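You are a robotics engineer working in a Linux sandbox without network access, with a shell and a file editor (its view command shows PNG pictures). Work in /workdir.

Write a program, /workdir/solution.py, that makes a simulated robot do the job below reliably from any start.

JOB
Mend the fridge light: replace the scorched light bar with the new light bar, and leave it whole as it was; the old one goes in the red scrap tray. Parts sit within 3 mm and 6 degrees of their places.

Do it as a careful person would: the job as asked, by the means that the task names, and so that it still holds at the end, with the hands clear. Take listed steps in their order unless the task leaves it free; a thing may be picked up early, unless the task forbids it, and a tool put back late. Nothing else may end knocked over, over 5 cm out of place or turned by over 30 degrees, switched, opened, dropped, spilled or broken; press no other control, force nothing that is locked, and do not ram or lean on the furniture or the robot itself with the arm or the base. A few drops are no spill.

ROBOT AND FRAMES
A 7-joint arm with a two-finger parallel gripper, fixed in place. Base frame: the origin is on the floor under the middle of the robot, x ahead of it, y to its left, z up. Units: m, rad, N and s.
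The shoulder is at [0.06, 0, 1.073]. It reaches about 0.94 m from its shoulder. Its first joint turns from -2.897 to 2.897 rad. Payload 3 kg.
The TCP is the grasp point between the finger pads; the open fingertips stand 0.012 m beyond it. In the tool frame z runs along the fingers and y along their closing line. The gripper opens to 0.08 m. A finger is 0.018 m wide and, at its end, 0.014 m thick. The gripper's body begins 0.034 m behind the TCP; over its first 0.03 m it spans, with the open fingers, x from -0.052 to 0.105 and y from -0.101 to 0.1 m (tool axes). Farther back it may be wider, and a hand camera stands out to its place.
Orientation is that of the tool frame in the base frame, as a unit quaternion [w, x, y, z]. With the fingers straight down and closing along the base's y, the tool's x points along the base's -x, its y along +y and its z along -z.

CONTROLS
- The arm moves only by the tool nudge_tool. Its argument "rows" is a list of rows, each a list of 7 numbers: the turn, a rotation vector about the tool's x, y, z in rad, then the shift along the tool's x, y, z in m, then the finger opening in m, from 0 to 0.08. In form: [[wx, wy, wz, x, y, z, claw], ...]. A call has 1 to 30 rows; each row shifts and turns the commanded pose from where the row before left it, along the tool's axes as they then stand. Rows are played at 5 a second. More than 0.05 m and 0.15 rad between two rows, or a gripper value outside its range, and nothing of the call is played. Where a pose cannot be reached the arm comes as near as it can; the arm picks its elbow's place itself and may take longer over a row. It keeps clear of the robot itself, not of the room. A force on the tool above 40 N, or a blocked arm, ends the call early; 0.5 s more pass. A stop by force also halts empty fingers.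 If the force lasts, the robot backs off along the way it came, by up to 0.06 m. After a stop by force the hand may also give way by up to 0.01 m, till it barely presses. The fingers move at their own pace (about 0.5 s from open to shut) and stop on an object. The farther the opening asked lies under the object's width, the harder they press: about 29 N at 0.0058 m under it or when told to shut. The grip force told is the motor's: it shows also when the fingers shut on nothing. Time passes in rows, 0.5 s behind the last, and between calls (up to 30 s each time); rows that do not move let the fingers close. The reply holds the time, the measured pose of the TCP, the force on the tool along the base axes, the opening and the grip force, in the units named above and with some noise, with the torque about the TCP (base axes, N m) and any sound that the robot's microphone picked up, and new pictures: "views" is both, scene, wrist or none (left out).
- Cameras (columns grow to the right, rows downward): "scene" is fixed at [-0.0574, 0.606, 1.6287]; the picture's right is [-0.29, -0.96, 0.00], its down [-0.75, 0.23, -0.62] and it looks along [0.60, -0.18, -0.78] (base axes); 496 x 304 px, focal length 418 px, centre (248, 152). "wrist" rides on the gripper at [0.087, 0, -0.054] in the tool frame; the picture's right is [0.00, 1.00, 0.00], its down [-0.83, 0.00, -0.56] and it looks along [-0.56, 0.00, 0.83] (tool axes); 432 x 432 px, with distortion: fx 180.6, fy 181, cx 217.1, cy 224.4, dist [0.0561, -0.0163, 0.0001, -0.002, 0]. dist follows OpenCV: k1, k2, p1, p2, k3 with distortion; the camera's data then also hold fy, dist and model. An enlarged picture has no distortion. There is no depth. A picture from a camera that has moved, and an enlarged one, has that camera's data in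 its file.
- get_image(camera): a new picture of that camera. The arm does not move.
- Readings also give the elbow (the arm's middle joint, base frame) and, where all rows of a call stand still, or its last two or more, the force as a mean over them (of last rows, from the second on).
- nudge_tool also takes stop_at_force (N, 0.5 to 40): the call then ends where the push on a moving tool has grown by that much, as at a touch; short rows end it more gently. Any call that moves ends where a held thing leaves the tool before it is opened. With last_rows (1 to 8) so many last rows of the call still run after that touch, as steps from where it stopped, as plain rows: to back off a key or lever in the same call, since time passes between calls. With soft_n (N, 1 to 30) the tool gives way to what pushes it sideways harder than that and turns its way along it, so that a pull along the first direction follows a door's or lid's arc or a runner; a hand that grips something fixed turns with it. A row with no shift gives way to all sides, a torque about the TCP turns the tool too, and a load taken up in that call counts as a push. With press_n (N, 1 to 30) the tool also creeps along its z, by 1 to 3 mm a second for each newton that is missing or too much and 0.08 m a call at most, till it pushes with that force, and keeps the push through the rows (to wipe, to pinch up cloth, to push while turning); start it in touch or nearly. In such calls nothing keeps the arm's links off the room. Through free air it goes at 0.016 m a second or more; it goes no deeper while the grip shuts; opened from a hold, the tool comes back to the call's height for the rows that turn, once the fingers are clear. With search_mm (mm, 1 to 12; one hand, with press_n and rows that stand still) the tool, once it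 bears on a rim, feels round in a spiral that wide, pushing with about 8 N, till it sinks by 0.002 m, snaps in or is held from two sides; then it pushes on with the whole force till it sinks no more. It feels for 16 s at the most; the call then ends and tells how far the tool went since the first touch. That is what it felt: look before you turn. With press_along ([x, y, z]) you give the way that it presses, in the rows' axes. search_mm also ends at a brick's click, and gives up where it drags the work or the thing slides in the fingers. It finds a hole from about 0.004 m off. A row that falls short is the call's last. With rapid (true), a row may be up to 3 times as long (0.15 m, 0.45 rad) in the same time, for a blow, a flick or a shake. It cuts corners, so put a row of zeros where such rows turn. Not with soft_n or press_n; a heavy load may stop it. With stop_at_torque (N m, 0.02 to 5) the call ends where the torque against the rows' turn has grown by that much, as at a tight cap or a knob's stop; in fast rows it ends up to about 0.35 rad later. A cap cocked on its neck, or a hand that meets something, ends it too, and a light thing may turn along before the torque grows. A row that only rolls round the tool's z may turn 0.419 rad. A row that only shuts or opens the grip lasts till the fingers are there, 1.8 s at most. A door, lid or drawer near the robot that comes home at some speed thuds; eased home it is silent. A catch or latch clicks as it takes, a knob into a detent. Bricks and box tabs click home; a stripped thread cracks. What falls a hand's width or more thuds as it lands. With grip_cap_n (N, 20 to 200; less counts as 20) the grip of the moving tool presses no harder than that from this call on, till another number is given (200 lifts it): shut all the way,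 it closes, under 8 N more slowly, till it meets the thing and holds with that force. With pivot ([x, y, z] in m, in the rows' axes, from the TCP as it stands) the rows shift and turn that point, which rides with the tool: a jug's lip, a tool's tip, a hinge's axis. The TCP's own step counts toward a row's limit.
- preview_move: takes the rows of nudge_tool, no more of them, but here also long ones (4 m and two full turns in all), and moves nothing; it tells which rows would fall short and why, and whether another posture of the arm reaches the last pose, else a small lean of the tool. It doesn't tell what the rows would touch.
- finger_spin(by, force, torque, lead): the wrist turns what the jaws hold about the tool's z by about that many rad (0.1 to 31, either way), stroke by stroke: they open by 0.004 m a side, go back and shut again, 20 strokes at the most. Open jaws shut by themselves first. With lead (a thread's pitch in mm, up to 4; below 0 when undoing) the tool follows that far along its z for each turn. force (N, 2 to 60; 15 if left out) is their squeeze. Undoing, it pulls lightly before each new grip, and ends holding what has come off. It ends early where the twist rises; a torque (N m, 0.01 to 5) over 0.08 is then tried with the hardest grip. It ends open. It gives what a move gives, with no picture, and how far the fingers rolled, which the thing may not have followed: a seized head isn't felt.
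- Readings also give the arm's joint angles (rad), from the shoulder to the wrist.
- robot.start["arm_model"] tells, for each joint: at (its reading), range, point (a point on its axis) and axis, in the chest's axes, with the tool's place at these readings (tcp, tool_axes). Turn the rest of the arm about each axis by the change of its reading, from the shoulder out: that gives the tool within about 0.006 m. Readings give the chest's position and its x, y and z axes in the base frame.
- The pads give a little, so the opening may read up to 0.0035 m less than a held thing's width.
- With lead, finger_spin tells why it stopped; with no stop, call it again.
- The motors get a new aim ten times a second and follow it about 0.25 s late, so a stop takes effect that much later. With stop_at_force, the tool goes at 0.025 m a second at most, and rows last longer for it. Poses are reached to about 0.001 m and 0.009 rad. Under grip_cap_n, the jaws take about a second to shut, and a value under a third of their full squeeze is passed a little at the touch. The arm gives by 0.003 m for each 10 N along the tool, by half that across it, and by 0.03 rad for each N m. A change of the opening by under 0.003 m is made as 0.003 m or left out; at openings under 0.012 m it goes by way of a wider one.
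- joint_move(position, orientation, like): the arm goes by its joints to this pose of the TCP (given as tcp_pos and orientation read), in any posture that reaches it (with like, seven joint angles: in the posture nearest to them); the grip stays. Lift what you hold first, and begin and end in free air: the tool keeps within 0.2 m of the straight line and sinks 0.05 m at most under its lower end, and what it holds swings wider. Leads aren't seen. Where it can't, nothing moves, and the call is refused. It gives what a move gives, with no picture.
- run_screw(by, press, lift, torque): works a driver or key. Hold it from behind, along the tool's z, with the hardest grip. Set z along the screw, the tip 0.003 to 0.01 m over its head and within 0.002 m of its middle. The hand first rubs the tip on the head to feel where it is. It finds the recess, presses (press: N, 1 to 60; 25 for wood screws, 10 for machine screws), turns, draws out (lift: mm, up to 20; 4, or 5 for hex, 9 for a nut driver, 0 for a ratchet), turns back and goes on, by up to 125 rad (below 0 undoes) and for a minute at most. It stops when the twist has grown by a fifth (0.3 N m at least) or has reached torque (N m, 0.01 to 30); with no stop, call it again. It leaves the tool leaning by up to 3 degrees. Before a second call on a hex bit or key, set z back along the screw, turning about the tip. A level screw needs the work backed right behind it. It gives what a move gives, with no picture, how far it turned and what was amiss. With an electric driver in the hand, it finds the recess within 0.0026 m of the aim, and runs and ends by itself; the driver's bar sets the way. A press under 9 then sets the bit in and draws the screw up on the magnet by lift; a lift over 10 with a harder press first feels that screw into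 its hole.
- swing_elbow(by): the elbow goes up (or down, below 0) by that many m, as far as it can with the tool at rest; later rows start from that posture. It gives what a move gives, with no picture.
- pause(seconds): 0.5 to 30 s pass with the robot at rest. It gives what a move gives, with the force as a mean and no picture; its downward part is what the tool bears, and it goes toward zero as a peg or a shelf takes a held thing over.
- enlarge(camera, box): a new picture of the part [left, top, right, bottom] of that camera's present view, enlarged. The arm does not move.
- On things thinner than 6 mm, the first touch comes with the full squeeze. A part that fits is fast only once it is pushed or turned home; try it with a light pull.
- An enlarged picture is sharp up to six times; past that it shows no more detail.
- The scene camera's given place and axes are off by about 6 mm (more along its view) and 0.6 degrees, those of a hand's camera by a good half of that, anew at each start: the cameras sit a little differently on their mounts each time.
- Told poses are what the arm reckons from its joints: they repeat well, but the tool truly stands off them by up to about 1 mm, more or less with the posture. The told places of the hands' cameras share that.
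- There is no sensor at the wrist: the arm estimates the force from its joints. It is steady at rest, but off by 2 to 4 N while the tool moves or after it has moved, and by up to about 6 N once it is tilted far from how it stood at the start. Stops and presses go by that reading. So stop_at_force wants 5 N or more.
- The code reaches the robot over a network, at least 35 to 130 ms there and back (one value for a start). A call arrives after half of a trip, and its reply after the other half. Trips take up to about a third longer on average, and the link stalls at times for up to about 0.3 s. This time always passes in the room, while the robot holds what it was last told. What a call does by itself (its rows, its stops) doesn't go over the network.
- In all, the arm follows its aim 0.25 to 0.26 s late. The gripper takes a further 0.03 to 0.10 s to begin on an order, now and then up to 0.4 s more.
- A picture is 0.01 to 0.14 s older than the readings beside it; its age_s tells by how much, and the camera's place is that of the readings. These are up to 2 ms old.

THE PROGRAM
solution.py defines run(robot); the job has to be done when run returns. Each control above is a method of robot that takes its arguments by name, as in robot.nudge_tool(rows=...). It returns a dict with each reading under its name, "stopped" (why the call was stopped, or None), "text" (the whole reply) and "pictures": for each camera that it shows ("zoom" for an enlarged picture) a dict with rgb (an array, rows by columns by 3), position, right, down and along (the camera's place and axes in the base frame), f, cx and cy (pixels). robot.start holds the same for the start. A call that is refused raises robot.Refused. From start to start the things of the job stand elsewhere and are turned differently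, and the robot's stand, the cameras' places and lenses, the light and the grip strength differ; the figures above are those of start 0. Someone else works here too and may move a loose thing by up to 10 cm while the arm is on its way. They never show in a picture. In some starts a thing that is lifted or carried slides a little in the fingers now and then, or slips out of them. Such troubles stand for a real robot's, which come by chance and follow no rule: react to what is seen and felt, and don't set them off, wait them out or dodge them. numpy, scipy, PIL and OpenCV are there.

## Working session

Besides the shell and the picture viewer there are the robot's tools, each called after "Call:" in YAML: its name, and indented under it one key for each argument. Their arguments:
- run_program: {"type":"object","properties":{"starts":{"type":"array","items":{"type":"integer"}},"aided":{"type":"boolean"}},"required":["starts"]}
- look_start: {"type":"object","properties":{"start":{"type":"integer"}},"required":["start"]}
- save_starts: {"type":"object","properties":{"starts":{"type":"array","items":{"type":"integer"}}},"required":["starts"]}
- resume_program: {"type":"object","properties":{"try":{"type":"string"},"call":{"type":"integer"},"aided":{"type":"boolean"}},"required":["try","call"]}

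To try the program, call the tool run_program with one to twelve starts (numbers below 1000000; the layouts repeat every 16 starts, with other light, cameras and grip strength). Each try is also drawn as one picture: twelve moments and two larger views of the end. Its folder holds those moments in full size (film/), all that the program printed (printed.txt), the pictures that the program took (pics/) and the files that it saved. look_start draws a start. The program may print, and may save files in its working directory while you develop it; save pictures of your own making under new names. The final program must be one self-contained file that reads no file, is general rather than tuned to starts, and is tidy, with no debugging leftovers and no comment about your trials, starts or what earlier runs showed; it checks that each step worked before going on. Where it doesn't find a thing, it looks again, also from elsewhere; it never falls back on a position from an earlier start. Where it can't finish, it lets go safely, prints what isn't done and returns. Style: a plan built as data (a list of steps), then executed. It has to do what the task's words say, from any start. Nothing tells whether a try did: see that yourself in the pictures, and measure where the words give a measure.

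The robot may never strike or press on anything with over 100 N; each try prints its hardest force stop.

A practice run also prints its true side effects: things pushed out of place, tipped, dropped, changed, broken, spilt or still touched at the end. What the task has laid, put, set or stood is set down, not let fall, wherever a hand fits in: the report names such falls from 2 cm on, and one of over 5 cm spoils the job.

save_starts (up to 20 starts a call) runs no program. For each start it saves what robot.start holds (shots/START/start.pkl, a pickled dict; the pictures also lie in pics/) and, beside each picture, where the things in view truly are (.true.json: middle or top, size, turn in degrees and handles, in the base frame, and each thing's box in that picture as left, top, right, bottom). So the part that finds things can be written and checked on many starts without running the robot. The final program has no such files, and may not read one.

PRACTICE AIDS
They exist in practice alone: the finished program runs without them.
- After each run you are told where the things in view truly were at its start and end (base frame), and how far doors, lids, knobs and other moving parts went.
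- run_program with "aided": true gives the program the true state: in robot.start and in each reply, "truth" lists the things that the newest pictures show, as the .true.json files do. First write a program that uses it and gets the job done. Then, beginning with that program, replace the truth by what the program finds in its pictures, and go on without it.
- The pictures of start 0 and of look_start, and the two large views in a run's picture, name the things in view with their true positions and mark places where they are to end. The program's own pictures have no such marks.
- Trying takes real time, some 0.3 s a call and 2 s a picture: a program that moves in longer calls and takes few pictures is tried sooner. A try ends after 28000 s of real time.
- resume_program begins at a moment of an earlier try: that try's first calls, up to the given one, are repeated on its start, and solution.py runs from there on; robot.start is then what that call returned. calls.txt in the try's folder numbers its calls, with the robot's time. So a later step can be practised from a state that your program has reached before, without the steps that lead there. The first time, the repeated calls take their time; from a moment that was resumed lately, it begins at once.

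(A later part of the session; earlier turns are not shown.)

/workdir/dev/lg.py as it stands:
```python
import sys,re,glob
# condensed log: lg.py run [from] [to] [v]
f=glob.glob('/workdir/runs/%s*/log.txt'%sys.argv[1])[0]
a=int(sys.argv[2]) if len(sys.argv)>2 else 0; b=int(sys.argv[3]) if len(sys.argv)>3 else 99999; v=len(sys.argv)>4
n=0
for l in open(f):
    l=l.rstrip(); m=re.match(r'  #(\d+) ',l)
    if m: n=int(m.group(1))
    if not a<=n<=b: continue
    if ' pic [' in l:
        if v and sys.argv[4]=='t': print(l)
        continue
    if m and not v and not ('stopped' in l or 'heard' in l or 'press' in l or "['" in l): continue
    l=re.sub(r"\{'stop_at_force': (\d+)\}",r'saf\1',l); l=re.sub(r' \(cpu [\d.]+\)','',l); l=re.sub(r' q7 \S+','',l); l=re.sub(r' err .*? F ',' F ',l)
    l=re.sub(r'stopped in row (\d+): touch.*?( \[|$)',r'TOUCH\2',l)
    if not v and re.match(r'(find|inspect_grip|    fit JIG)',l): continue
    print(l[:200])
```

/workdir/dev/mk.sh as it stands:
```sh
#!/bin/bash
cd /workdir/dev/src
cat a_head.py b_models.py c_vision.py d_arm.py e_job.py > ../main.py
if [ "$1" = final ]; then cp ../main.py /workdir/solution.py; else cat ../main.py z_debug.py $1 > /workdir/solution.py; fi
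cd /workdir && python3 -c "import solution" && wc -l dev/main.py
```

```bash
cd /workdir; python3 dev/lg.py 050_start177 95 | cut -c1-170 | head -90; python3 - <<'EOF'
import sys
sys.path.insert(0,'dev')
import re,glob
# where do parts rest, in the jig's frame
for r in sorted(glob.glob('runs/050*')):
    out={};cur=None
    for l in open(r+'/log.txt'):
        m=re.match(r'move (.*) (bench|tray|seat)',l)
        if m: cur=m.group(1) if m.group(2)=='bench' else None
        m=re.match(r'    fit (\w+) sup (\S+)  at (\S+) (\S+) (\S+)',l)
        if m and cur and float(m.group(2))>0.6 and m.group(1) not in('JIG','LEAFLET'): out[cur]=(round(float(m.group(3))),round(float(m.group(4))))
        if m and m.group(1) in('TRAY','NEW_BAR') and m.group(1) not in out and float(m.group(2))>0.6: out[m.group(1)]=(round(float(m.group(3))),round(float(m.group(4))))
    print(r[5:],out)
EOF
```

```text
   grip -0.3 -0.6 15.2 | -0 2 0
lay
DROP reflector 0.3 -17.4 77.2 | -0 -1 0
!! Setback the arm was stopped on its way
move reflector bench
!! Setback the reflector is not in the hand
move reflector bench
hunt
    matches white [[0.878, 0.321, 0.927, -1.074]]
    fit LEAFLET sup 1.00  at -129.4 197.5 0.0 | -0 0 -299  moved -0.1 0.6 0.0 | -0 0 -12
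    matches white [[0.225, 0.303, 0.666, 0.1], [0.225, 0.233, 0.739, 1.4], [0.218, 0.233, 0.761, 0.8], [0.211, 0.308, 0.661, 1.4], [0.199, 0.238, 0.731, 0.1], [0.198, 0.0
    fit REFLECTOR sup 0.15  at 80.5 -12.2 0.0 | -0 -0 -2714  moved 18.6 -11.9 -0.0 | 0 -0 -217
    fit UPTURNED_REFLECTOR sup 0.21  at 89.5 -9.9 0.0 | -0 0 -2687  moved 10.1 -8.3 0.0 | -0 -0 -190
    fit LYING_REFLECTOR sup 0.01  at 115.2 -1.4 0.0 | 0 -0 -2469  moved -15.6 0.4 0.0 | 0 0 28
    matches white [[0.858, 0.316, 0.935, -1.074]]
    fit LEAFLET sup 0.96  at -129.2 197.1 0.0 | 0 0 -298  moved 9.9 1.1 0.0 | 0 0 -11
    matches white [[0.224, 0.223, 0.736, 0.4], [0.221, 0.238, 0.734, 1.4], [0.194, 0.333, 0.659, 0.9], [0.186, 0.088, 0.774, 2.3], [0.173, 0.301, 0.666, 0.1], [0.156, 0.3
    scour 7.2 s
    fit REFLECTOR sup 0.80  at 0.3 -1.1 46.5 | -3 9 9  moved 0.3 -1.1 0.5 | -3 9 9
    fit REFLECTOR sup 0.54  at 0.6 -0.5 46.5 | -3 9 1  moved 0.2 0.2 -0.0 | -0 -0 -8
pick reflector
   grip -0.7 -0.6 14.6 | -0 -7 -0
lay
    fit REFLECTOR sup 0.92  at -0.7 -125.3 51.3 | 2 -11 3  moved -1.0 -0.0 -0.3 | 0 -5 -0
   grip 0.4 -0.6 15.0 | -0 -1 0
  #116 t219.7 n7 saf6 at 0.3 -125.1 15.3 | 3 3 2  F [-1.4, 0.6, -0.8] w33.1/0 g40 TOUCH
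    fit REFLECTOR sup 0.88  at 0.7 -125.0 0.4 | -0 -1 1  moved 0.8 -0.5 0.4 | -0 -1 -1
move scorched bar tray
    fit SCORCHED_BAR sup 0.75  at -0.1 0.0 34.0 | 0 -0 -0  moved 0.0 -0.0 -0.0 | 0 -0 -0
pick scorched bar
   grip -0.0 -0.6 16.8 | -0 0 0
DROP scorched bar -0.2 -48.4 77.9 | -0 -0 0
  #129 t237.8 n3  at -0.2 -64.5 95.4 | -0 -4 0  F [-0.5, 0.8, -0.6] w0.0/0 g35  ['heard: thud']
!! Setback the arm was stopped on its way
move scorched bar tray
!! Setback the scorched bar is not in the hand
move scorched bar tray
hunt
    matches white [[0.862, 0.314, 0.939, -1.102]]
    fit LEAFLET sup 0.77  at -129.5 197.2 0.0 | -0 0 -299  moved 13.4 1.0 0.0 | -0 0 17
    matches white [[0.696, 0.153, 0.581, 2.4], [0.298, 0.073, 0.791, 2.3], [0.258, 0.355, 0.589, 0.6], [0.217, 0.218, 0.741, 0.3], [0.21, 0.31, 0.659, 1.4], [0.2, 0.315, 
    fit SCORCHED_BAR sup 0.37  at -3.8 -166.6 -0.0 | 0 -0 -3132  moved 0.2 0.2 -0.0 | 0 0 -35
    fit SCORCHED_BAR_BACK sup 0.64  at -4.6 -166.7 0.0 | 0 -0 -3132  moved 1.1 0.2 0.0 | 0 0 -35
    fit SCORCHED_BAR sup 0.05  at 98.6 -18.7 -0.0 | -0 0 661  moved -15.7 -0.5 -0.0 | 0 0 -125
    fit SCORCHED_BAR_BACK sup 0.00  at 104.7 -5.1 0.0 | -0 0 785  moved -1.8 4.8 -0.0 | 0 0 -2
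    fit SCORCHED_BAR_SIDE sup 0.04  at 105.9 -5.0 0.0 | -0 0 783  moved -0.9 4.1 -0.0 | 0 0 -3
!! Crowded the scorched bar cannot be reached
drag scorched bar
  #137 t288.9 n8 saf6 at -3.8 -166.1 24.0 | 5 2 -2606  F [-0.8, 0.8, 0.8] w0.0/0 g35 TOUCH
  #138 t290.5 n5 {'press_n': 8} at -5.0 -185.5 24.0 | 3 7 -2606  F [1.6, 3.1, 6.9] w0.0/0 g35
move scorched bar tray
hunt
    matches white [[0.847, 0.318, 0.935, -1.084]]
    fit LEAFLET sup 1.00  at -129.1 198.2 0.0 | -0 0 -298  moved 8.8 0.4 0.0 | -0 0 -1
    matches white [[0.692, 0.137, 0.569, 2.4], [0.296, 0.074, 0.789, 2.3], [0.294, 0.354, 0.589, 0.6], [0.207, 0.347, 0.614, 0.0], [0.204, 0.222, 0.742, 0.3], [0.194, 0.3
    fit SCORCHED_BAR sup 0.38  at -4.6 -186.1 -0.2 | 0 -0 3140  moved -1.8 0.1 -0.2 | -0 -0 -47
    fit SCORCHED_BAR_BACK sup 0.79  at -4.7 -186.1 -0.3 | -0 -0 3139  moved -1.7 0.0 -0.3 | -0 0 -47
    fit SCORCHED_BAR sup 0.24  at -6.9 -186.8 -0.1 | -0 -0 3139  moved 2.2 0.7 0.3 | -0 0 -0
    fit SCORCHED_BAR_BACK sup 0.54  at -6.9 -186.8 -0.1 | -0 -0 3139  moved 2.2 0.7 0.3 | -0 0 -0
    fit SCORCHED_BAR_SIDE sup 0.48  at -7.0 -191.1 -0.3 | -0 -0 3139  moved 2.2 5.1 0.0 | -0 0 -0
pick scorched bar
   grip -0.4 -0.6 17.2 | 0 -2 -0
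    fit TRAY sup 0.96  at 276.0 192.3 -0.8 | -1 1 762  moved -1.6 -1.1 0.2 | 0 -2 -3
lay
    fit SCORCHED_BAR_BACK sup 1.00  at 268.6 184.3 57.0 | 226 91 754  moved 1.1 0.0 -0.2 | -0 3 0
   grip -1.5 -0.6 17.4 | 0 -5 -0
  #156 t335.6 n7 saf6 at 270.2 180.3 23.6 | 227 90 752  F [-1.3, 0.8, 1.1] w23.3/0 g40 TOUCH
    fit SCORCHED_BAR sup 0.28  at 269.2 180.7 4.4 | 0 0 764  moved -1.9 -2.4 0.4 | 0 0 7
    fit SCORCHED_BAR_BACK sup 0.96  at 269.2 180.7 4.4 | 0 0 764  moved -1.9 -2.4 0.4 | 0 0 7
move new bar seat
    fit NEW_BAR sup 1.00  at 133.4 -20.5 -0.3 | 1 -1 1385  moved -0.7 0.3 -0.5 | -0 -2 -1
pick new bar
   grip 50.2 -0.6 17.2 | -0 3 0
lay
DROP new bar 118.5 -35.9 51.2 | 3 -3 1316
!! Setback the arm was stopped on its way
move new bar seat
!! Setback the new bar is not in the hand
move new bar seat
hunt
    matches white [[0.833, 0.313, 0.939, -1.103]]
    fit LEAFLET sup 1.00  at -129.7 197.6 0.0 | -0 0 -298  moved 13.9 2.1 0.0 | -0 0 18
    matches white [[0.311, 0.091, 0.771, 2.3], [0.25, 0.356, 0.588, 0.8], [0.219, 0.226, 0.768, 0.8], [0.211, 0.234, 0.736, 0.1], [0.209, 0.311, 0.656, 1.4], [0.191, 0.31
    fit NEW_BAR sup 0.17  at 141.4 -12.9 -0.1 | -0 0 1672  moved 4.2 -6.4 -0.1 | -0 0 85
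    fit NEW_BAR_BACK sup 0.42  at 141.4 -12.9 -0.1 | -0 0 1672  moved 4.2 -6.4 -0.1 | -0 0 85
    fit NEW_BAR_SIDE sup 0.60  at 137.2 -22.5 -0.1 | -0 0 -1469  moved -5.3 -2.1 -0.1 | -0 0 -3056
    fit NEW_BAR sup 0.12  at 138.3 -22.1 -0.1 | -0 0 -1396  moved -0.4 1.1 0.0 | 0 -0 73
    fit NEW_BAR_BACK sup 0.40  at 131.6 -23.1 -0.1 | -0 0 -1474  moved 0.0 -5.6 0.0 | 0 -0 -5
    fit NEW_BAR_SIDE sup 1.00  at 137.1 -22.7 0.1 | -0 1 -1470  moved 0.1 -0.1 0.2 | -0 1 -1
pick new bar
050_start177 {'TRAY': (276, 194), 'NEW_BAR': (134, -20), 'cover': (275, 25), 'diffuser': (-188, -76), 'first clip': (175, -113), 'second clip': (-112, -138), 'reflector': (1, -125)}
050_start186 {'TRAY': (369, 38), 'NEW_BAR': (180, 97), 'cover': (-113, -112), 'diffuser': (201, -25), 'first clip': (225, 39), 'second clip': (114, -98), 'reflector': (162, -148)}
050_start195 {'TRAY': (342, -35), 'NEW_BAR': (320, 186), 'cover': (-114, -112), 'diffuser': (113, -100), 'first clip': (174, -12), 'second clip': (26, -138), 'reflector': (212, 63)}
050_start196 {'TRAY': (234, -11), 'NEW_BAR': (330, 177), 'cover': (-113, -113), 'diffuser': (112, -100), 'first clip': (262, 114), 'second clip': (124, 101), 'reflector': (62, -174)}
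050_start197 {'TRAY': (190, -156), 'NEW_BAR': (185, 31), 'cover': (201, 152), 'diffuser': (-200, -25), 'first clip': (163, -37), 'second clip': (-149, -87), 'reflector': (1, 118)}
050_start198 {'TRAY': (309, 4), 'NEW_BAR': (292, 211), 'cover': (111, 126), 'diffuser': (111, -99), 'first clip': (175, -21), 'second clip': (-187, -75), 'reflector': (-51, -125)}
050_start199 {'TRAY': (256, -51), 'NEW_BAR': (276, 164), 'cover': (87, 138), 'diffuser': (-213, -12), 'first clip': (212, 50), 'second clip': (-188, -75), 'reflector': (-10, -162)}
050_start200 {'TRAY': (199, -2), 'NEW_BAR': (245, 179), 'cover': (-238, -49), 'diffuser': (-12, -136), 'first clip': (313, 152), 'second clip': (-113, -137), 'reflector': (376, 275)}
050_start202 {'TRAY': (369, 39), 'NEW_BAR': (180, 97), 'cover': (-113, -112), 'diffuser': (200, -25), 'first clip': (225, 38), 'second clip': (113, -100), 'reflector': (63, -162)}
050_start209 {'TRAY': (276, 194), 'NEW_BAR': (134, -20), 'cover': (275, 26), 'diffuser': (-112, -99), 'first clip': (176, -122), 'second clip': (-200, -98), 'reflector': (25, -138)}
```

View /workdir/runs/050_start177/film.png

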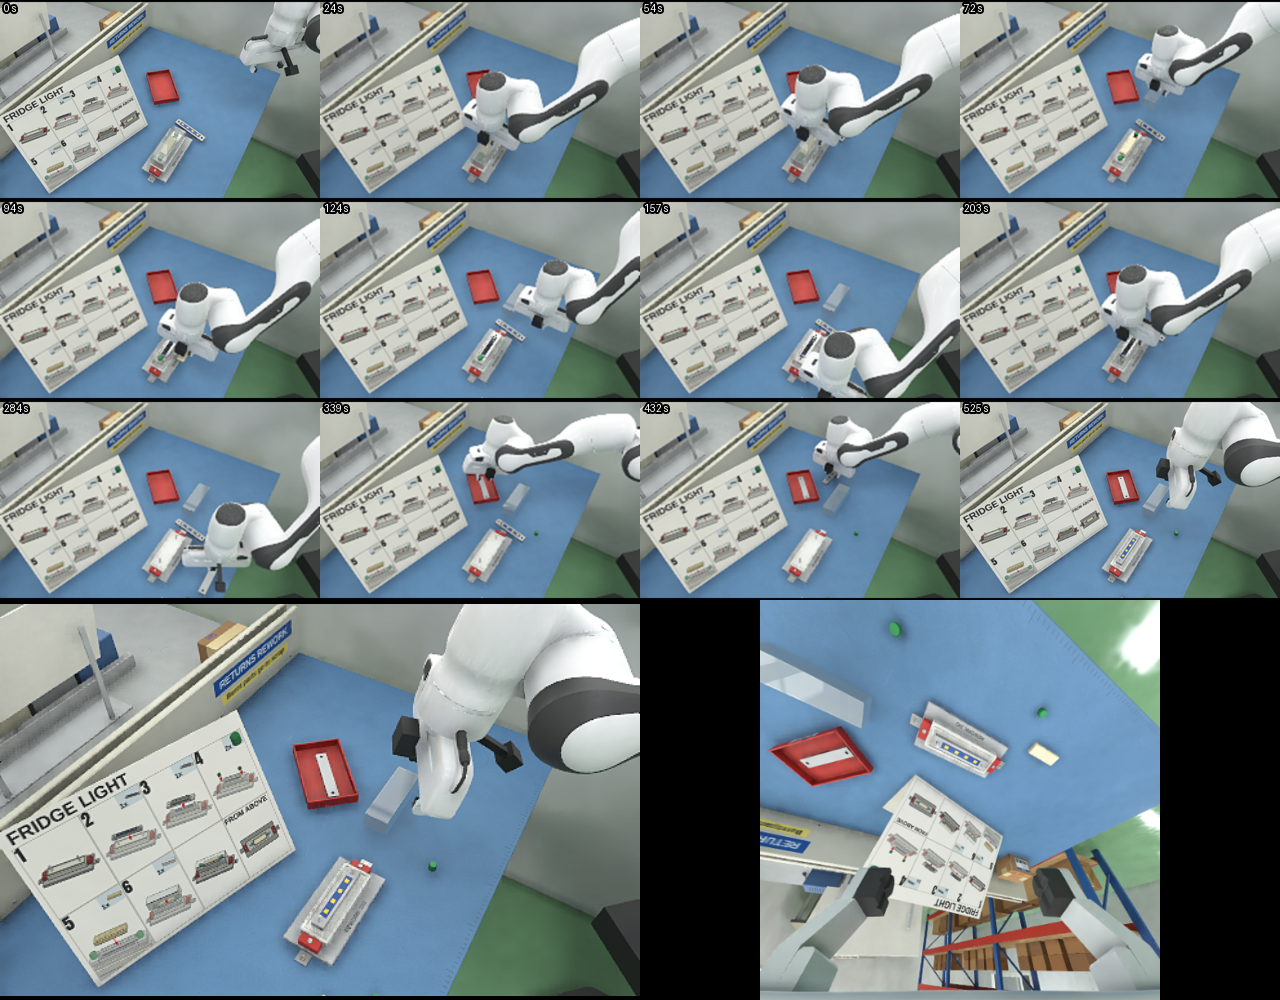

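```bash
cd /workdir; dev/mk.sh
```

```text
1607 dev/main.py
```

Call:
run_program:
  starts: [1100,1101,1102,1103,1104,1105,1106,1107,1108,1109,1110,1111]

```text
start 1100: the program ran to its end; ended at 350 s after 217 calls; force stops 0; side effects: none; picture: runs/051_start1100/film.png
truly, at the start (base frame, m): new light bar middle [0.441, 0.698, 0.746], turned -21.0 degrees; reflector middle [0.237, 0.732, 0.792], turned -45.0 degrees; diffuser middle [0.237, 0.732, 0.802], turned -45.0 degrees; push clip middle [0.197, 0.771, 0.804], turned -45.0 degrees; push clip middle [0.276, 0.692, 0.804], turned -45.0 degrees; light cover middle [0.237, 0.732, 0.795], turned -45.0 degrees; red scrap tray top [0.546, 0.554, 0.744], turned -123.0 degrees
truly, at the end (base frame, m): new light bar middle [0.237, 0.732, 0.78], turned -45.0 degrees; reflector middle [0.237, 0.732, 0.792], turned -45.0 degrees; diffuser middle [0.237, 0.732, 0.802], turned -45.0 degrees; push clip middle [0.197, 0.771, 0.804], turned -46.0 degrees; push clip middle [0.276, 0.692, 0.804], turned -46.0 degrees; light cover middle [0.237, 0.732, 0.795], turned -45.0 degrees; scorched light bar middle [0.547, 0.555, 0.75], turned -123.0 degrees; red scrap tray top [0.546, 0.554, 0.744], turned -123.0 degrees
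The light is mended and the scorched bar is in the scrap tray.
calls 217 pics 49

start 1101: the program ran to its end; ended at 364 s after 222 calls; force stops 0; side effects: none; picture: runs/051_start1101/film.png
truly, at the start (base frame, m): new light bar middle [0.508, 0.642, 0.746], turned -168.0 degrees; reflector middle [0.201, 0.697, 0.792], turned -45.0 degrees; diffuser middle [0.201, 0.697, 0.802], turned -45.0 degrees; push clip middle [0.162, 0.736, 0.804], turned -45.0 degrees; push clip middle [0.241, 0.657, 0.804], turned -45.0 degrees; light cover middle [0.201, 0.697, 0.795], turned -45.0 degrees; scorched light bar middle [0.201, 0.697, 0.78], turned -45.0 degrees; red scrap tray top [0.338, 0.412, 0.744], turned -11.0 degrees; scrap tray middle [0.338, 0.412, 0.752], turned -11.0 degrees
truly, at the end (base frame, m): new light bar middle [0.201, 0.697, 0.78], turned 135.0 degrees; reflector middle [0.201, 0.697, 0.792], turned -45.0 degrees; diffuser middle [0.201, 0.698, 0.802], turned -45.0 degrees; push clip middle [0.162, 0.736, 0.804], turned -46.0 degrees; push clip middle [0.241, 0.657, 0.804], turned -48.0 degrees; light cover middle [0.201, 0.697, 0.795], turned -45.0 degrees; scorched light bar middle [0.338, 0.412, 0.75], turned -11.0 degrees; red scrap tray top [0.338, 0.412, 0.744], turned -11.0 degrees; scrap tray middle [0.338, 0.412, 0.752], turned -11.0 degrees
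The light is mended and the scorched bar is in the scrap tray.
calls 222 pics 54

start 1102: the program ran to its end; ended at 382 s after 228 calls; force stops 0; side effects: none; picture: runs/051_start1102/film.png
truly, at the start (base frame, m): new light bar middle [0.497, 0.573, 0.746], turned -5.0 degrees; reflector middle [0.308, 0.661, 0.792], turned -45.0 degrees; diffuser middle [0.308, 0.661, 0.802], turned -45.0 degrees; push clip middle [0.268, 0.701, 0.804], turned -45.0 degrees; push clip middle [0.347, 0.622, 0.804], turned -45.0 degrees; light cover middle [0.308, 0.661, 0.795], turned -45.0 degrees; scorched light bar middle [0.308, 0.661, 0.78], turned -45.0 degrees; red scrap tray top [0.424, 0.384, 0.744], turned -84.0 degrees; scrap tray middle [0.424, 0.384, 0.752], turned -84.0 degrees
truly, at the end (base frame, m): new light bar middle [0.307, 0.662, 0.78], turned -45.0 degrees; reflector middle [0.308, 0.662, 0.792], turned -45.0 degrees; diffuser middle [0.308, 0.662, 0.802], turned -45.0 degrees; push clip middle [0.268, 0.701, 0.804], turned -45.0 degrees; push clip middle [0.347, 0.622, 0.804], turned -45.0 degrees; light cover middle [0.308, 0.661, 0.795], turned -45.0 degrees; scorched light bar middle [0.424, 0.384, 0.75], turned -84.0 degrees; red scrap tray top [0.424, 0.384, 0.744], turned -84.0 degrees; scrap tray middle [0.424, 0.384, 0.752], turned -84.0 degrees
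The light is mended and the scorched bar is in the scrap tray.
calls 228 pics 54 ['the reflector is not in the hand', 'the arm was stopped on its way', 'the reflector is not in the hand']

start 1103: the program ran to its end; ended at 381 s after 228 calls; force stops 0; side effects: none; picture: runs/051_start1103/film.png
truly, at the start (base frame, m): new light bar middle [0.592, 0.335, 0.746], turned 106.0 degrees; reflector middle [0.485, 0.4, 0.792], turned -90.0 degrees; diffuser middle [0.485, 0.4, 0.802], turned -90.0 degrees; push clip middle [0.485, 0.456, 0.804], turned -90.0 degrees; push clip middle [0.485, 0.344, 0.804], turned -90.0 degrees; light cover middle [0.485, 0.4, 0.795], turned -90.0 degrees; scorched light bar middle [0.485, 0.4, 0.78], turned -90.0 degrees; red scrap tray top [0.649, 0.105, 0.744], turned 16.0 degrees; scrap tray middle [0.649, 0.105, 0.752], turned 16.0 degrees
truly, at the end (base frame, m): new light bar middle [0.485, 0.4, 0.78], turned 90.0 degrees; reflector middle [0.486, 0.4, 0.792], turned -90.0 degrees; diffuser middle [0.485, 0.4, 0.802], turned -90.0 degrees; push clip middle [0.485, 0.456, 0.804], turned -90.0 degrees; push clip middle [0.485, 0.344, 0.804], turned -92.0 degrees; light cover middle [0.485, 0.4, 0.795], turned -90.0 degrees; scorched light bar middle [0.651, 0.106, 0.75], turned -164.0 degrees; red scrap tray top [0.649, 0.105, 0.744], turned 16.0 degrees
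The light is mended and the scorched bar is in the scrap tray.
calls 228 pics 55

start 1104: the program ran to its end; ended at 499 s after 272 calls; force stops 0; side effects: none; picture: runs/051_start1104/film.png
truly, at the start (base frame, m): new light bar middle [0.74, 0.565, 0.746], turned 85.0 degrees; reflector middle [0.414, 0.626, 0.792], turned -45.0 degrees; diffuser middle [0.414, 0.626, 0.802], turned -45.0 degrees; push clip middle [0.374, 0.665, 0.804], turned -45.0 degrees; push clip middle [0.453, 0.586, 0.804], turned -45.0 degrees; light cover middle [0.414, 0.626, 0.795], turned -45.0 degrees; scorched light bar middle [0.414, 0.626, 0.78], turned -45.0 degrees; red scrap tray top [0.502, 0.373, 0.744], turned -63.0 degrees; scrap tray middle [0.502, 0.373, 0.752], turned -63.0 degrees
truly, at the end (base frame, m): new light bar middle [0.414, 0.626, 0.78], turned 135.0 degrees; reflector middle [0.414, 0.626, 0.792], turned -45.0 degrees; diffuser middle [0.414, 0.627, 0.802], turned -45.0 degrees; push clip middle [0.374, 0.665, 0.804], turned -157.0 degrees; push clip middle [0.453, 0.586, 0.804], turned -44.0 degrees; light cover middle [0.414, 0.626, 0.795], turned -45.0 degrees; scorched light bar middle [0.502, 0.374, 0.75], turned -63.0 degrees; red scrap tray top [0.503, 0.373, 0.744], turned -63.0 degrees; scrap tray middle [0.503, 0.373, 0.752], turned -63.0 degrees; leaflet middle [0.581, 0.82, 0.873], turned -32.0 degrees
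The light is mended and the scorched bar is in the scrap tray.
calls 272 pics 60 ['the arm was stopped on its way', 'the cover is not in the hand', 'the arm was stopped on its way', 'the second clip is not in the hand', 'something is in the way of the reflector', 'the new bar does not lie right']

start 1105: the program ran to its end; ended at 416 s after 241 calls; force stops 0; side effects: none; picture: runs/051_start1105/film.png
truly, at the start (base frame, m): new light bar middle [0.353, 0.587, 0.746], turned 34.0 degrees; reflector middle [0.272, 0.697, 0.792], turned -45.0 degrees; diffuser middle [0.272, 0.697, 0.802], turned -45.0 degrees; push clip middle [0.233, 0.736, 0.804], turned -45.0 degrees; push clip middle [0.312, 0.657, 0.804], turned -45.0 degrees; light cover middle [0.272, 0.697, 0.795], turned -45.0 degrees; scorched light bar middle [0.272, 0.697, 0.78], turned -45.0 degrees; red scrap tray top [0.603, 0.637, 0.744], turned -1.0 degrees
truly, at the end (base frame, m): new light bar middle [0.272, 0.697, 0.78], turned -45.0 degrees; reflector middle [0.272, 0.697, 0.792], turned -45.0 degrees; diffuser middle [0.272, 0.697, 0.802], turned -45.0 degrees; push clip middle [0.233, 0.736, 0.804], turned -44.0 degrees; push clip middle [0.312, 0.657, 0.804], turned -46.0 degrees; light cover middle [0.272, 0.697, 0.795], turned -45.0 degrees; scorched light bar middle [0.592, 0.636, 0.75], turned 169.0 degrees; red scrap tray top [0.603, 0.637, 0.744], turned -1.0 degrees
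The light is mended and the scorched bar is in the scrap tray.
calls 241 pics 55 ['the new bar does not lie right']

start 1106: the program ran to its end; ended at 629 s after 301 calls; force stops 1, the hardest at 44 N; side effects: none; picture: runs/051_start1106/film.png
truly, at the start (base frame, m): new light bar middle [0.551, 0.542, 0.746], turned 44.0 degrees; reflector middle [0.343, 0.626, 0.792], turned -45.0 degrees; diffuser middle [0.343, 0.626, 0.802], turned -45.0 degrees; push clip middle [0.303, 0.665, 0.804], turned -45.0 degrees; push clip middle [0.382, 0.586, 0.804], turned -45.0 degrees; light cover middle [0.343, 0.626, 0.795], turned -45.0 degrees; scorched light bar middle [0.343, 0.626, 0.78], turned -45.0 degrees; red scrap tray top [0.473, 0.373, 0.744], turned -34.0 degrees
truly, at the end (base frame, m): new light bar middle [0.343, 0.626, 0.78], turned -45.0 degrees; reflector middle [0.343, 0.625, 0.792], turned -45.0 degrees; diffuser middle [0.298, 0.483, 0.746], turned 33.0 degrees; push clip middle [0.303, 0.665, 0.804], turned -42.0 degrees; push clip middle [0.382, 0.586, 0.804], turned -53.0 degrees; light cover middle [0.343, 0.626, 0.795], turned -45.0 degrees; scorched light bar middle [0.473, 0.374, 0.75], turned -33.0 degrees; red scrap tray top [0.473, 0.373, 0.744], turned -34.0 degrees; scrap tray middle [0.473, 0.373, 0.752], turned -34.0 degrees
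The light is mended and the scorched bar is in the scrap tray.
calls 301 pics 66 ['the arm was stopped on its way', 'the reflector is not in the hand', 'the arm was stopped on its way', 'the diffuser is not in the hand', 'the diffuser does not lie right', 'the cover does not go into its seat', 'the cover does not go into its seat', 'the cover does not go into its seat', 'the arm was stopped on its way', 'the cover does not lie right', 'the cover does not go into its seat']

start 1107: the program ran to its end; ended at 354 s after 228 calls; force stops 0; side effects: none; picture: runs/051_start1107/film.png
truly, at the start (base frame, m): new light bar middle [0.82, 0.13, 0.746], turned -174.0 degrees; reflector middle [0.635, 0.45, 0.792], turned -90.0 degrees; diffuser middle [0.635, 0.45, 0.802], turned -90.0 degrees; push clip middle [0.635, 0.506, 0.804], turned -90.0 degrees; push clip middle [0.635, 0.394, 0.804], turned -90.0 degrees; light cover middle [0.635, 0.45, 0.795], turned -90.0 degrees; scorched light bar middle [0.635, 0.45, 0.78], turned -90.0 degrees; red scrap tray top [0.598, 0.107, 0.744], turned -70.0 degrees; scrap tray middle [0.598, 0.107, 0.752], turned -70.0 degrees
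truly, at the end (base frame, m): new light bar middle [0.635, 0.451, 0.78], turned -90.0 degrees; reflector middle [0.635, 0.449, 0.792], turned -90.0 degrees; diffuser middle [0.635, 0.449, 0.802], turned -90.0 degrees; push clip middle [0.635, 0.506, 0.804], turned -90.0 degrees; push clip middle [0.635, 0.394, 0.804], turned -92.0 degrees; light cover middle [0.635, 0.45, 0.795], turned -90.0 degrees; scorched light bar middle [0.598, 0.106, 0.75], turned -70.0 degrees; red scrap tray top [0.598, 0.107, 0.744], turned -70.0 degrees; leaflet middle [0.887, 0.422, 0.873], turned -75.0 degrees
The light is mended and the scorched bar is in the scrap tray.
calls 228 pics 56

start 1108: the program ran to its end; ended at 381 s after 227 calls; force stops 0; side effects: none; picture: runs/051_start1108/film.png
truly, at the start (base frame, m): new light bar middle [0.63, 0.587, 0.746], turned -90.0 degrees; reflector middle [0.272, 0.697, 0.792], turned -45.0 degrees; diffuser middle [0.272, 0.697, 0.802], turned -45.0 degrees; push clip middle [0.233, 0.736, 0.804], turned -45.0 degrees; push clip middle [0.312, 0.657, 0.804], turned -45.0 degrees; light cover middle [0.272, 0.697, 0.795], turned -45.0 degrees; scorched light bar middle [0.272, 0.697, 0.78], turned -45.0 degrees; red scrap tray top [0.43, 0.522, 0.744], turned 100.0 degrees; scrap tray middle [0.43, 0.522, 0.752], turned 100.0 degrees
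truly, at the end (base frame, m): new light bar middle [0.273, 0.696, 0.78], turned -45.0 degrees; reflector middle [0.273, 0.696, 0.792], turned -45.0 degrees; diffuser middle [0.273, 0.696, 0.802], turned -45.0 degrees; push clip middle [0.233, 0.736, 0.804], turned -45.0 degrees; push clip middle [0.312, 0.657, 0.804], turned -46.0 degrees; light cover middle [0.272, 0.697, 0.795], turned -45.0 degrees; scorched light bar middle [0.43, 0.521, 0.75], turned -80.0 degrees; red scrap tray top [0.43, 0.522, 0.744], turned 100.0 degrees; scrap tray middle [0.43, 0.522, 0.752], turned 100.0 degrees
The light is mended and the scorched bar is in the scrap tray.
calls 227 pics 52 ['the new bar does not lie right']

start 1109: the program ran to its end; ended at 345 s after 219 calls; force stops 0; side effects: none; picture: runs/051_start1109/film.png
truly, at the start (base frame, m): new light bar middle [0.424, 0.517, 0.746], turned -80.0 degrees; reflector middle [0.272, 0.626, 0.792], turned -45.0 degrees; diffuser middle [0.272, 0.626, 0.802], turned -45.0 degrees; push clip middle [0.233, 0.665, 0.804], turned -45.0 degrees; push clip middle [0.312, 0.586, 0.804], turned -45.0 degrees; light cover middle [0.272, 0.626, 0.795], turned -45.0 degrees; scorched light bar middle [0.272, 0.626, 0.78], turned -45.0 degrees; red scrap tray top [0.296, 0.381, 0.744], turned -48.0 degrees
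truly, at the end (base frame, m): new light bar middle [0.273, 0.626, 0.78], turned -45.0 degrees; reflector middle [0.272, 0.626, 0.792], turned -45.0 degrees; diffuser middle [0.272, 0.626, 0.802], turned -45.0 degrees; push clip middle [0.233, 0.665, 0.804], turned -46.0 degrees; push clip middle [0.312, 0.586, 0.804], turned -45.0 degrees; light cover middle [0.272, 0.626, 0.795], turned -45.0 degrees; scorched light bar middle [0.297, 0.382, 0.75], turned -48.0 degrees; scrap tray middle [0.296, 0.381, 0.752], turned -48.0 degrees
The light is mended and the scorched bar is in the scrap tray.
calls 219 pics 49

start 1110: the program ran to its end; ended at 470 s after 280 calls; force stops 0; side effects: none; picture: runs/051_start1110/film.png
truly, at the start (base frame, m): new light bar middle [0.557, 0.639, 0.746], turned 151.0 degrees; reflector middle [0.201, 0.697, 0.792], turned -45.0 degrees; diffuser middle [0.201, 0.697, 0.802], turned -45.0 degrees; push clip middle [0.162, 0.736, 0.804], turned -45.0 degrees; push clip middle [0.241, 0.657, 0.804], turned -45.0 degrees; light cover middle [0.201, 0.697, 0.795], turned -45.0 degrees; scorched light bar middle [0.201, 0.697, 0.78], turned -45.0 degrees; red scrap tray top [0.423, 0.481, 0.744], turned 20.0 degrees
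truly, at the end (base frame, m): new light bar middle [0.202, 0.697, 0.78], turned 135.0 degrees; reflector middle [0.201, 0.697, 0.792], turned -45.0 degrees; diffuser middle [0.202, 0.697, 0.802], turned -45.0 degrees; push clip middle [0.162, 0.736, 0.804], turned -46.0 degrees; push clip middle [0.241, 0.657, 0.804], turned -44.0 degrees; light cover middle [0.201, 0.697, 0.795], turned -45.0 degrees; scorched light bar middle [0.424, 0.48, 0.75], turned 20.0 degrees; red scrap tray top [0.423, 0.481, 0.744], turned 20.0 degrees; scrap tray middle [0.423, 0.481, 0.752], turned 20.0 degrees
The light is mended and the scorched bar is in the scrap tray.
calls 280 pics 68 ['the new bar does not lie right', 'the arm was stopped on its way', 'the cover is not in the hand', 'the cover does not lie right', 'the cover does not lie right']

start 1111: the program ran to its end; ended at 468 s after 267 calls; force stops 0; side effects: none; picture: runs/051_start1111/film.png
truly, at the start (base frame, m): new light bar middle [0.442, 0.546, 0.746], turned -31.0 degrees; reflector middle [0.131, 0.626, 0.792], turned -45.0 degrees; diffuser middle [0.131, 0.626, 0.802], turned -45.0 degrees; push clip middle [0.091, 0.665, 0.804], turned -45.0 degrees; push clip middle [0.17, 0.586, 0.804], turned -45.0 degrees; light cover middle [0.131, 0.626, 0.795], turned -45.0 degrees; scorched light bar middle [0.131, 0.626, 0.78], turned -45.0 degrees; red scrap tray top [0.276, 0.409, 0.744], turned -30.0 degrees; scrap tray middle [0.276, 0.409, 0.752], turned -30.0 degrees
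truly, at the end (base frame, m): new light bar middle [0.131, 0.626, 0.78], turned -45.0 degrees; reflector middle [0.131, 0.626, 0.792], turned -45.0 degrees; diffuser middle [0.131, 0.626, 0.802], turned -45.0 degrees; push clip middle [0.091, 0.665, 0.804], turned -46.0 degrees; push clip middle [0.17, 0.586, 0.804], turned 28.0 degrees; light cover middle [0.131, 0.626, 0.795], turned 135.0 degrees; scorched light bar middle [0.277, 0.409, 0.75], turned -30.0 degrees; red scrap tray top [0.276, 0.409, 0.744], turned -30.0 degrees; scrap tray middle [0.276, 0.409, 0.752], turned -30.0 degrees
The light is mended and the scorched bar is in the scrap tray.
calls 267 pics 60 ['the arm was stopped on its way', 'the cover is not in the hand', 'the cover does not lie right', 'the cover does not lie right']
```

```bash
cd /workdir; python3 dev/lg.py 051_start1106 190 | cut -c1-190
```

```text
  #190 t377.5 n26  at 124.6 101.6 115.6 | -2 105 -36  F [-1.0, 1.4, 1.3] w0.0/0 g26 stopped in row 20: the held thing left the tool; the commanded pose is now the measured one ['heard: thud'
!! Setback the arm was stopped on its way
move diffuser seat
!! Setback the diffuser is not in the hand
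move diffuser seat
hunt
    matches white [[0.909, 0.309, 0.867, -0.899]]
    fit LEAFLET sup 0.36  at -187.0 147.4 0.0 | -0 0 -143  moved 4.9 0.1 0.0 | -0 0 -23
    matches cream [[0.255, 0.451, 0.622, 2.5], [0.074, 0.443, 0.632, 1.9], [0.059, 0.468, 0.6, 1.9], [0.05, 0.318, 0.465, 2.8], [0.05, 0.268, 0.497, 2.8], [0.05, 0.218, 0.53, 2.8], [0.049, 0
    fit DIFFUSER sup 1.00  at 79.6 74.4 -0.5 | 0 -0 -2998  moved 1.4 -0.9 -0.5 | 0 0 6
    fit DIFFUSER sup 1.00  at 80.5 73.9 -0.8 | -0 -0 -3000  moved -0.8 0.6 -0.2 | -0 -0 -2
pick diffuser
   grip 22.8 -3.1 19.2 | -0 196 0
lay
    fit DIFFUSER sup 0.07  at 149.0 99.8 55.0 | -2 -18 6  moved -0.7 -0.0 2.8 | 0 -13 0
    fit DIFFUSER sup 1.00  at 155.4 98.0 50.2 | 64 -240 -16  moved 5.7 -1.8 -2.0 | 65 -235 -23
   grip 21.6 0.4 16.7 | -67 431 17
  #205 t460.5 n7 saf6 at 171.1 100.0 17.2 | -66 426 12  F [-0.6, -0.7, 2.2] w25.4/0 g32 TOUCH
    fit DIFFUSER sup 0.98  at 149.0 99.6 0.0 | 0 -0 -3  moved -0.5 -0.1 0.0 | 0 -0 2
!! Setback the diffuser does not lie right
move diffuser seat
    fit DIFFUSER sup 1.00  at 149.3 99.6 -0.4 | 0 0 -2  moved 0.2 -0.0 -0.4 | 0 0 0
pick diffuser
   grip -0.3 -3.1 16.7 | -0 2 0
fit
    fit DIFFUSER sup 0.33  at -2.7 3.4 76.3 | -0 40 -1  moved -2.6 -0.0 -2.3 | 0 42 -0
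    fit DIFFUSER sup 0.86  at 0.1 0.3 78.6 | -2 2 -1  moved 0.2 -3.0 0.1 | -2 4 0
   grip -0.6 -0.1 16.6 | 2 -2 -0
  #222 t485.8 n6 saf6 at -0.4 4.1 75.6 | 4 2 -2  F [-0.2, 0.4, 0.9] w25.1/0 g34 TOUCH
  #223 t496.1 n2 {'press_n': 8, 'search_mm': 3} at 1.1 0.9 72.1 | 4 6 -6  F [-0.8, 0.6, 1.1] w25.1/0 g33 stopped in row 2: it sank and bears again, or is held from two sides; the commanded p
    fit DIFFUSER sup 1.00  at 1.0 0.7 56.0 | -0 -0 -1  moved 1.2 0.9 -0.0 | -0 -0 -2
move cover seat
    fit COVER sup 1.00  at -251.5 -49.3 0.5 | 0 3 11  moved 0.1 0.1 0.2 | 0 2 -0
pick cover
   grip -0.0 -3.1 32.4 | -0 4 0
fit
    fit COVER sup 0.53  at 0.4 2.8 81.6 | 5 6 -7  moved 0.8 -0.0 4.3 | -0 3 -0
    fit COVER sup 1.00  at -0.4 0.0 77.5 | 7 5 -7  moved 0.1 -2.8 0.2 | 2 3 0
   grip -0.2 -0.2 32.1 | -2 1 -0
  #240 t522.1 n6 saf6 at -0.2 3.0 69.7 | -5 7 -8  F [0.2, 0.0, 1.6] w50.4/0 g33 TOUCH
  #241 t523.9 n6 {'press_n': 27} at -0.4 4.1 69.1 | -14 7 -5  F [-2.2, -6.5, 26.1] w50.4/0 g33
  #242 t525.7 n6 {'press_n': 30} at -0.4 4.4 68.8 | -12 8 -5  F [-0.1, -4.9, 29.2] w50.4/0 g34
  #243 t527.5 n6 {'press_n': 30} at -0.4 4.2 68.8 | -8 10 -5  F [0.1, -2.8, 29.2] w50.4/0 g33
!! Setback the cover does not go into its seat
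move cover seat
fit
    fit COVER sup 0.98  at -0.2 3.0 78.4 | -0 2 -4  moved 0.2 -0.0 0.9 | 0 -2 -0
   grip -0.3 -0.2 31.3 | -2 3 -0
  #248 t534.2 n1 saf6 at 0.1 1.6 69.2 | -4 5 -5  F [-1.9, -2.0, 3.4] w50.4/0 g33 TOUCH
  #249 t535.9 n6 {'press_n': 27} at -0.1 1.7 68.6 | -10 4 -5  F [-2.9, -8.3, 26.2] w50.4/0 g33
  #250 t537.7 n6 {'press_n': 30} at -0.1 1.7 68.6 | -9 5 -5  F [-2.8, -7.6, 31.0] w50.4/0 g33
  #251 t539.5 n6 {'press_n': 30} at -0.2 1.6 68.7 | -5 7 -5  F [-2.0, -5.1, 29.8] w50.4/0 g33
!! Setback the cover does not go into its seat
move cover seat
fit
    fit COVER sup 0.98  at -0.2 2.7 77.4 | 1 1 -3  moved -0.2 0.0 -0.1 | -0 5 0
   grip -0.3 -0.2 31.4 | -2 -2 -0
  #257 t547.1 n6 saf6 at 0.2 2.8 69.0 | -3 1 -3  F [-0.2, -0.9, 3.4] w50.4/0 g33 TOUCH
  #258 t548.9 n6 {'press_n': 27} at 0.3 3.9 68.4 | -14 3 -3  F [-1.9, -5.7, 26.1] w50.4/0 g33
  #259 t550.6 n6 {'press_n': 30} at 0.1 4.3 68.0 | -12 4 -3  F [-0.1, -4.8, 30.4] w50.4/0 g33
  #260 t552.4 n6 {'press_n': 30} at 0.0 4.2 68.0 | -8 3 -3  F [0.5, -2.4, 30.6] w50.4/0 g33
!! Setback the cover does not go into its seat
move cover seat
lay
  #262 t556.7 n12  at 109.9 -41.1 112.0 | 52 73 39  F [-1.1, 0.1, 0.5] w50.4/0 g33 stopped in row 9: the force on the tool passed its limit at 44 N (the readings are from after the stop); th
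  #263 t557.8 n0 {'by': 0.2} at 108.4 -40.3 112.6 | 55 77 43  F [-0.7, 0.4, 1.9] w50.4/-1 g33  ['out of reach, approached as far as the arm can: row 1']
!! Setback the arm was stopped on its way
move cover seat
lay
    fit COVER sup 0.03  at 151.9 132.6 62.4 | 58 75 42  moved -0.7 -0.0 4.1 | 0 -2 0
    fit COVER sup 0.66  at 149.3 133.2 50.0 | 47 674 57  moved -2.4 -0.0 -8.5 | 4 598 -1
   grip -20.7 -0.0 34.2 | -6 -600 0
  #267 t566.6 n7 saf6 at 153.6 126.0 34.3 | -4 -599 6  F [-0.5, 0.3, 2.0] w50.4/0 g33 TOUCH
    fit COVER sup 0.01  at 174.4 125.6 0.0 | -0 1 2  moved 0.0 -0.6 0.0 | 0 1 -4
    fit UPTURNED_COVER sup 0.01  at 174.0 125.6 -0.4 | 0 1 2  moved -0.4 -0.6 -0.4 | 0 1 -4
    fit LYING_COVER sup 0.01  at 174.4 128.4 0.0 | -0 -0 1  moved 0.0 2.2 0.0 | -0 0 -5
!! Setback the cover does not lie right
move cover seat
hunt
    matches white [[0.542, 0.313, 0.858, -0.945]]
    matches haze [[0.72, 0.542, 0.611, 2.3], [0.34, 0.539, 0.614, 2.9], [0.268, 0.539, 0.611, 1.7], [0.222, 0.342, 0.621, 2.4], [0.19, 0.362, 0.591, 3.0], [0.188, 0.319, 0.631, 1.8], [0.167,
    fit COVER sup 0.94  at 149.8 126.1 0.1 | -0 1 -3137  moved 3.2 3.9 0.1 | -0 -0 65
    fit COVER sup 0.98  at 150.5 125.8 0.2 | -3 0 -3137  moved -0.7 0.3 0.1 | 0 -2 -0
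pick cover
   grip -0.0 -3.1 32.5 | -0 1 0
fit
    fit COVER sup 0.52  at 1.2 3.1 82.6 | 3 -0 -2  moved 1.0 -0.0 4.4 | -0 2 -0
    fit COVER sup 0.98  at 0.4 0.5 78.6 | 10 1 -3  moved 0.2 -2.6 0.4 | 6 3 -1
   grip -0.4 -0.3 32.1 | -6 -2 1
  #287 t606.4 n6 saf6 at -0.5 3.2 69.4 | -9 1 -2  F [0.5, -1.4, 1.8] w50.4/0 g33 TOUCH
  #288 t608.2 n6 {'press_n': 27} at -0.5 4.0 68.7 | -19 3 -1  F [-0.4, -6.4, 26.7] w50.4/0 g33
  #289 t610.0 n6 {'press_n': 30} at -0.4 4.4 68.2 | -17 4 -2  F [-0.1, -4.9, 29.5] w50.4/0 g32
  #290 t611.8 n6 {'press_n': 30} at -0.5 4.3 68.2 | -16 7 -1  F [0.1, -3.1, 29.6] w50.4/0 g32
!! Setback the cover does not go into its seat
move cover seat
fit
    fit COVER sup 0.97  at -0.5 3.0 79.1 | -3 3 -2  moved -0.1 -0.0 1.2 | 0 4 -0
   grip -0.4 -0.2 30.9 | -6 -6 1
  #295 t618.5 n1 saf6 at -0.6 1.5 68.9 | -11 -5 -1  F [-0.9, -3.1, 2.8] w50.4/0 g32 TOUCH
  #296 t620.3 n6 {'press_n': 27} at -0.2 0.3 65.8 | -0 -0 -3  F [-7.7, -16.8, 26.3] w50.4/0 g33  ['heard: snap']
    fit COVER sup 1.00  at -0.9 -0.0 34.0 | -0 0 -1  moved -1.0 -0.0 0.0 | -0 0 -1
withdraw
```

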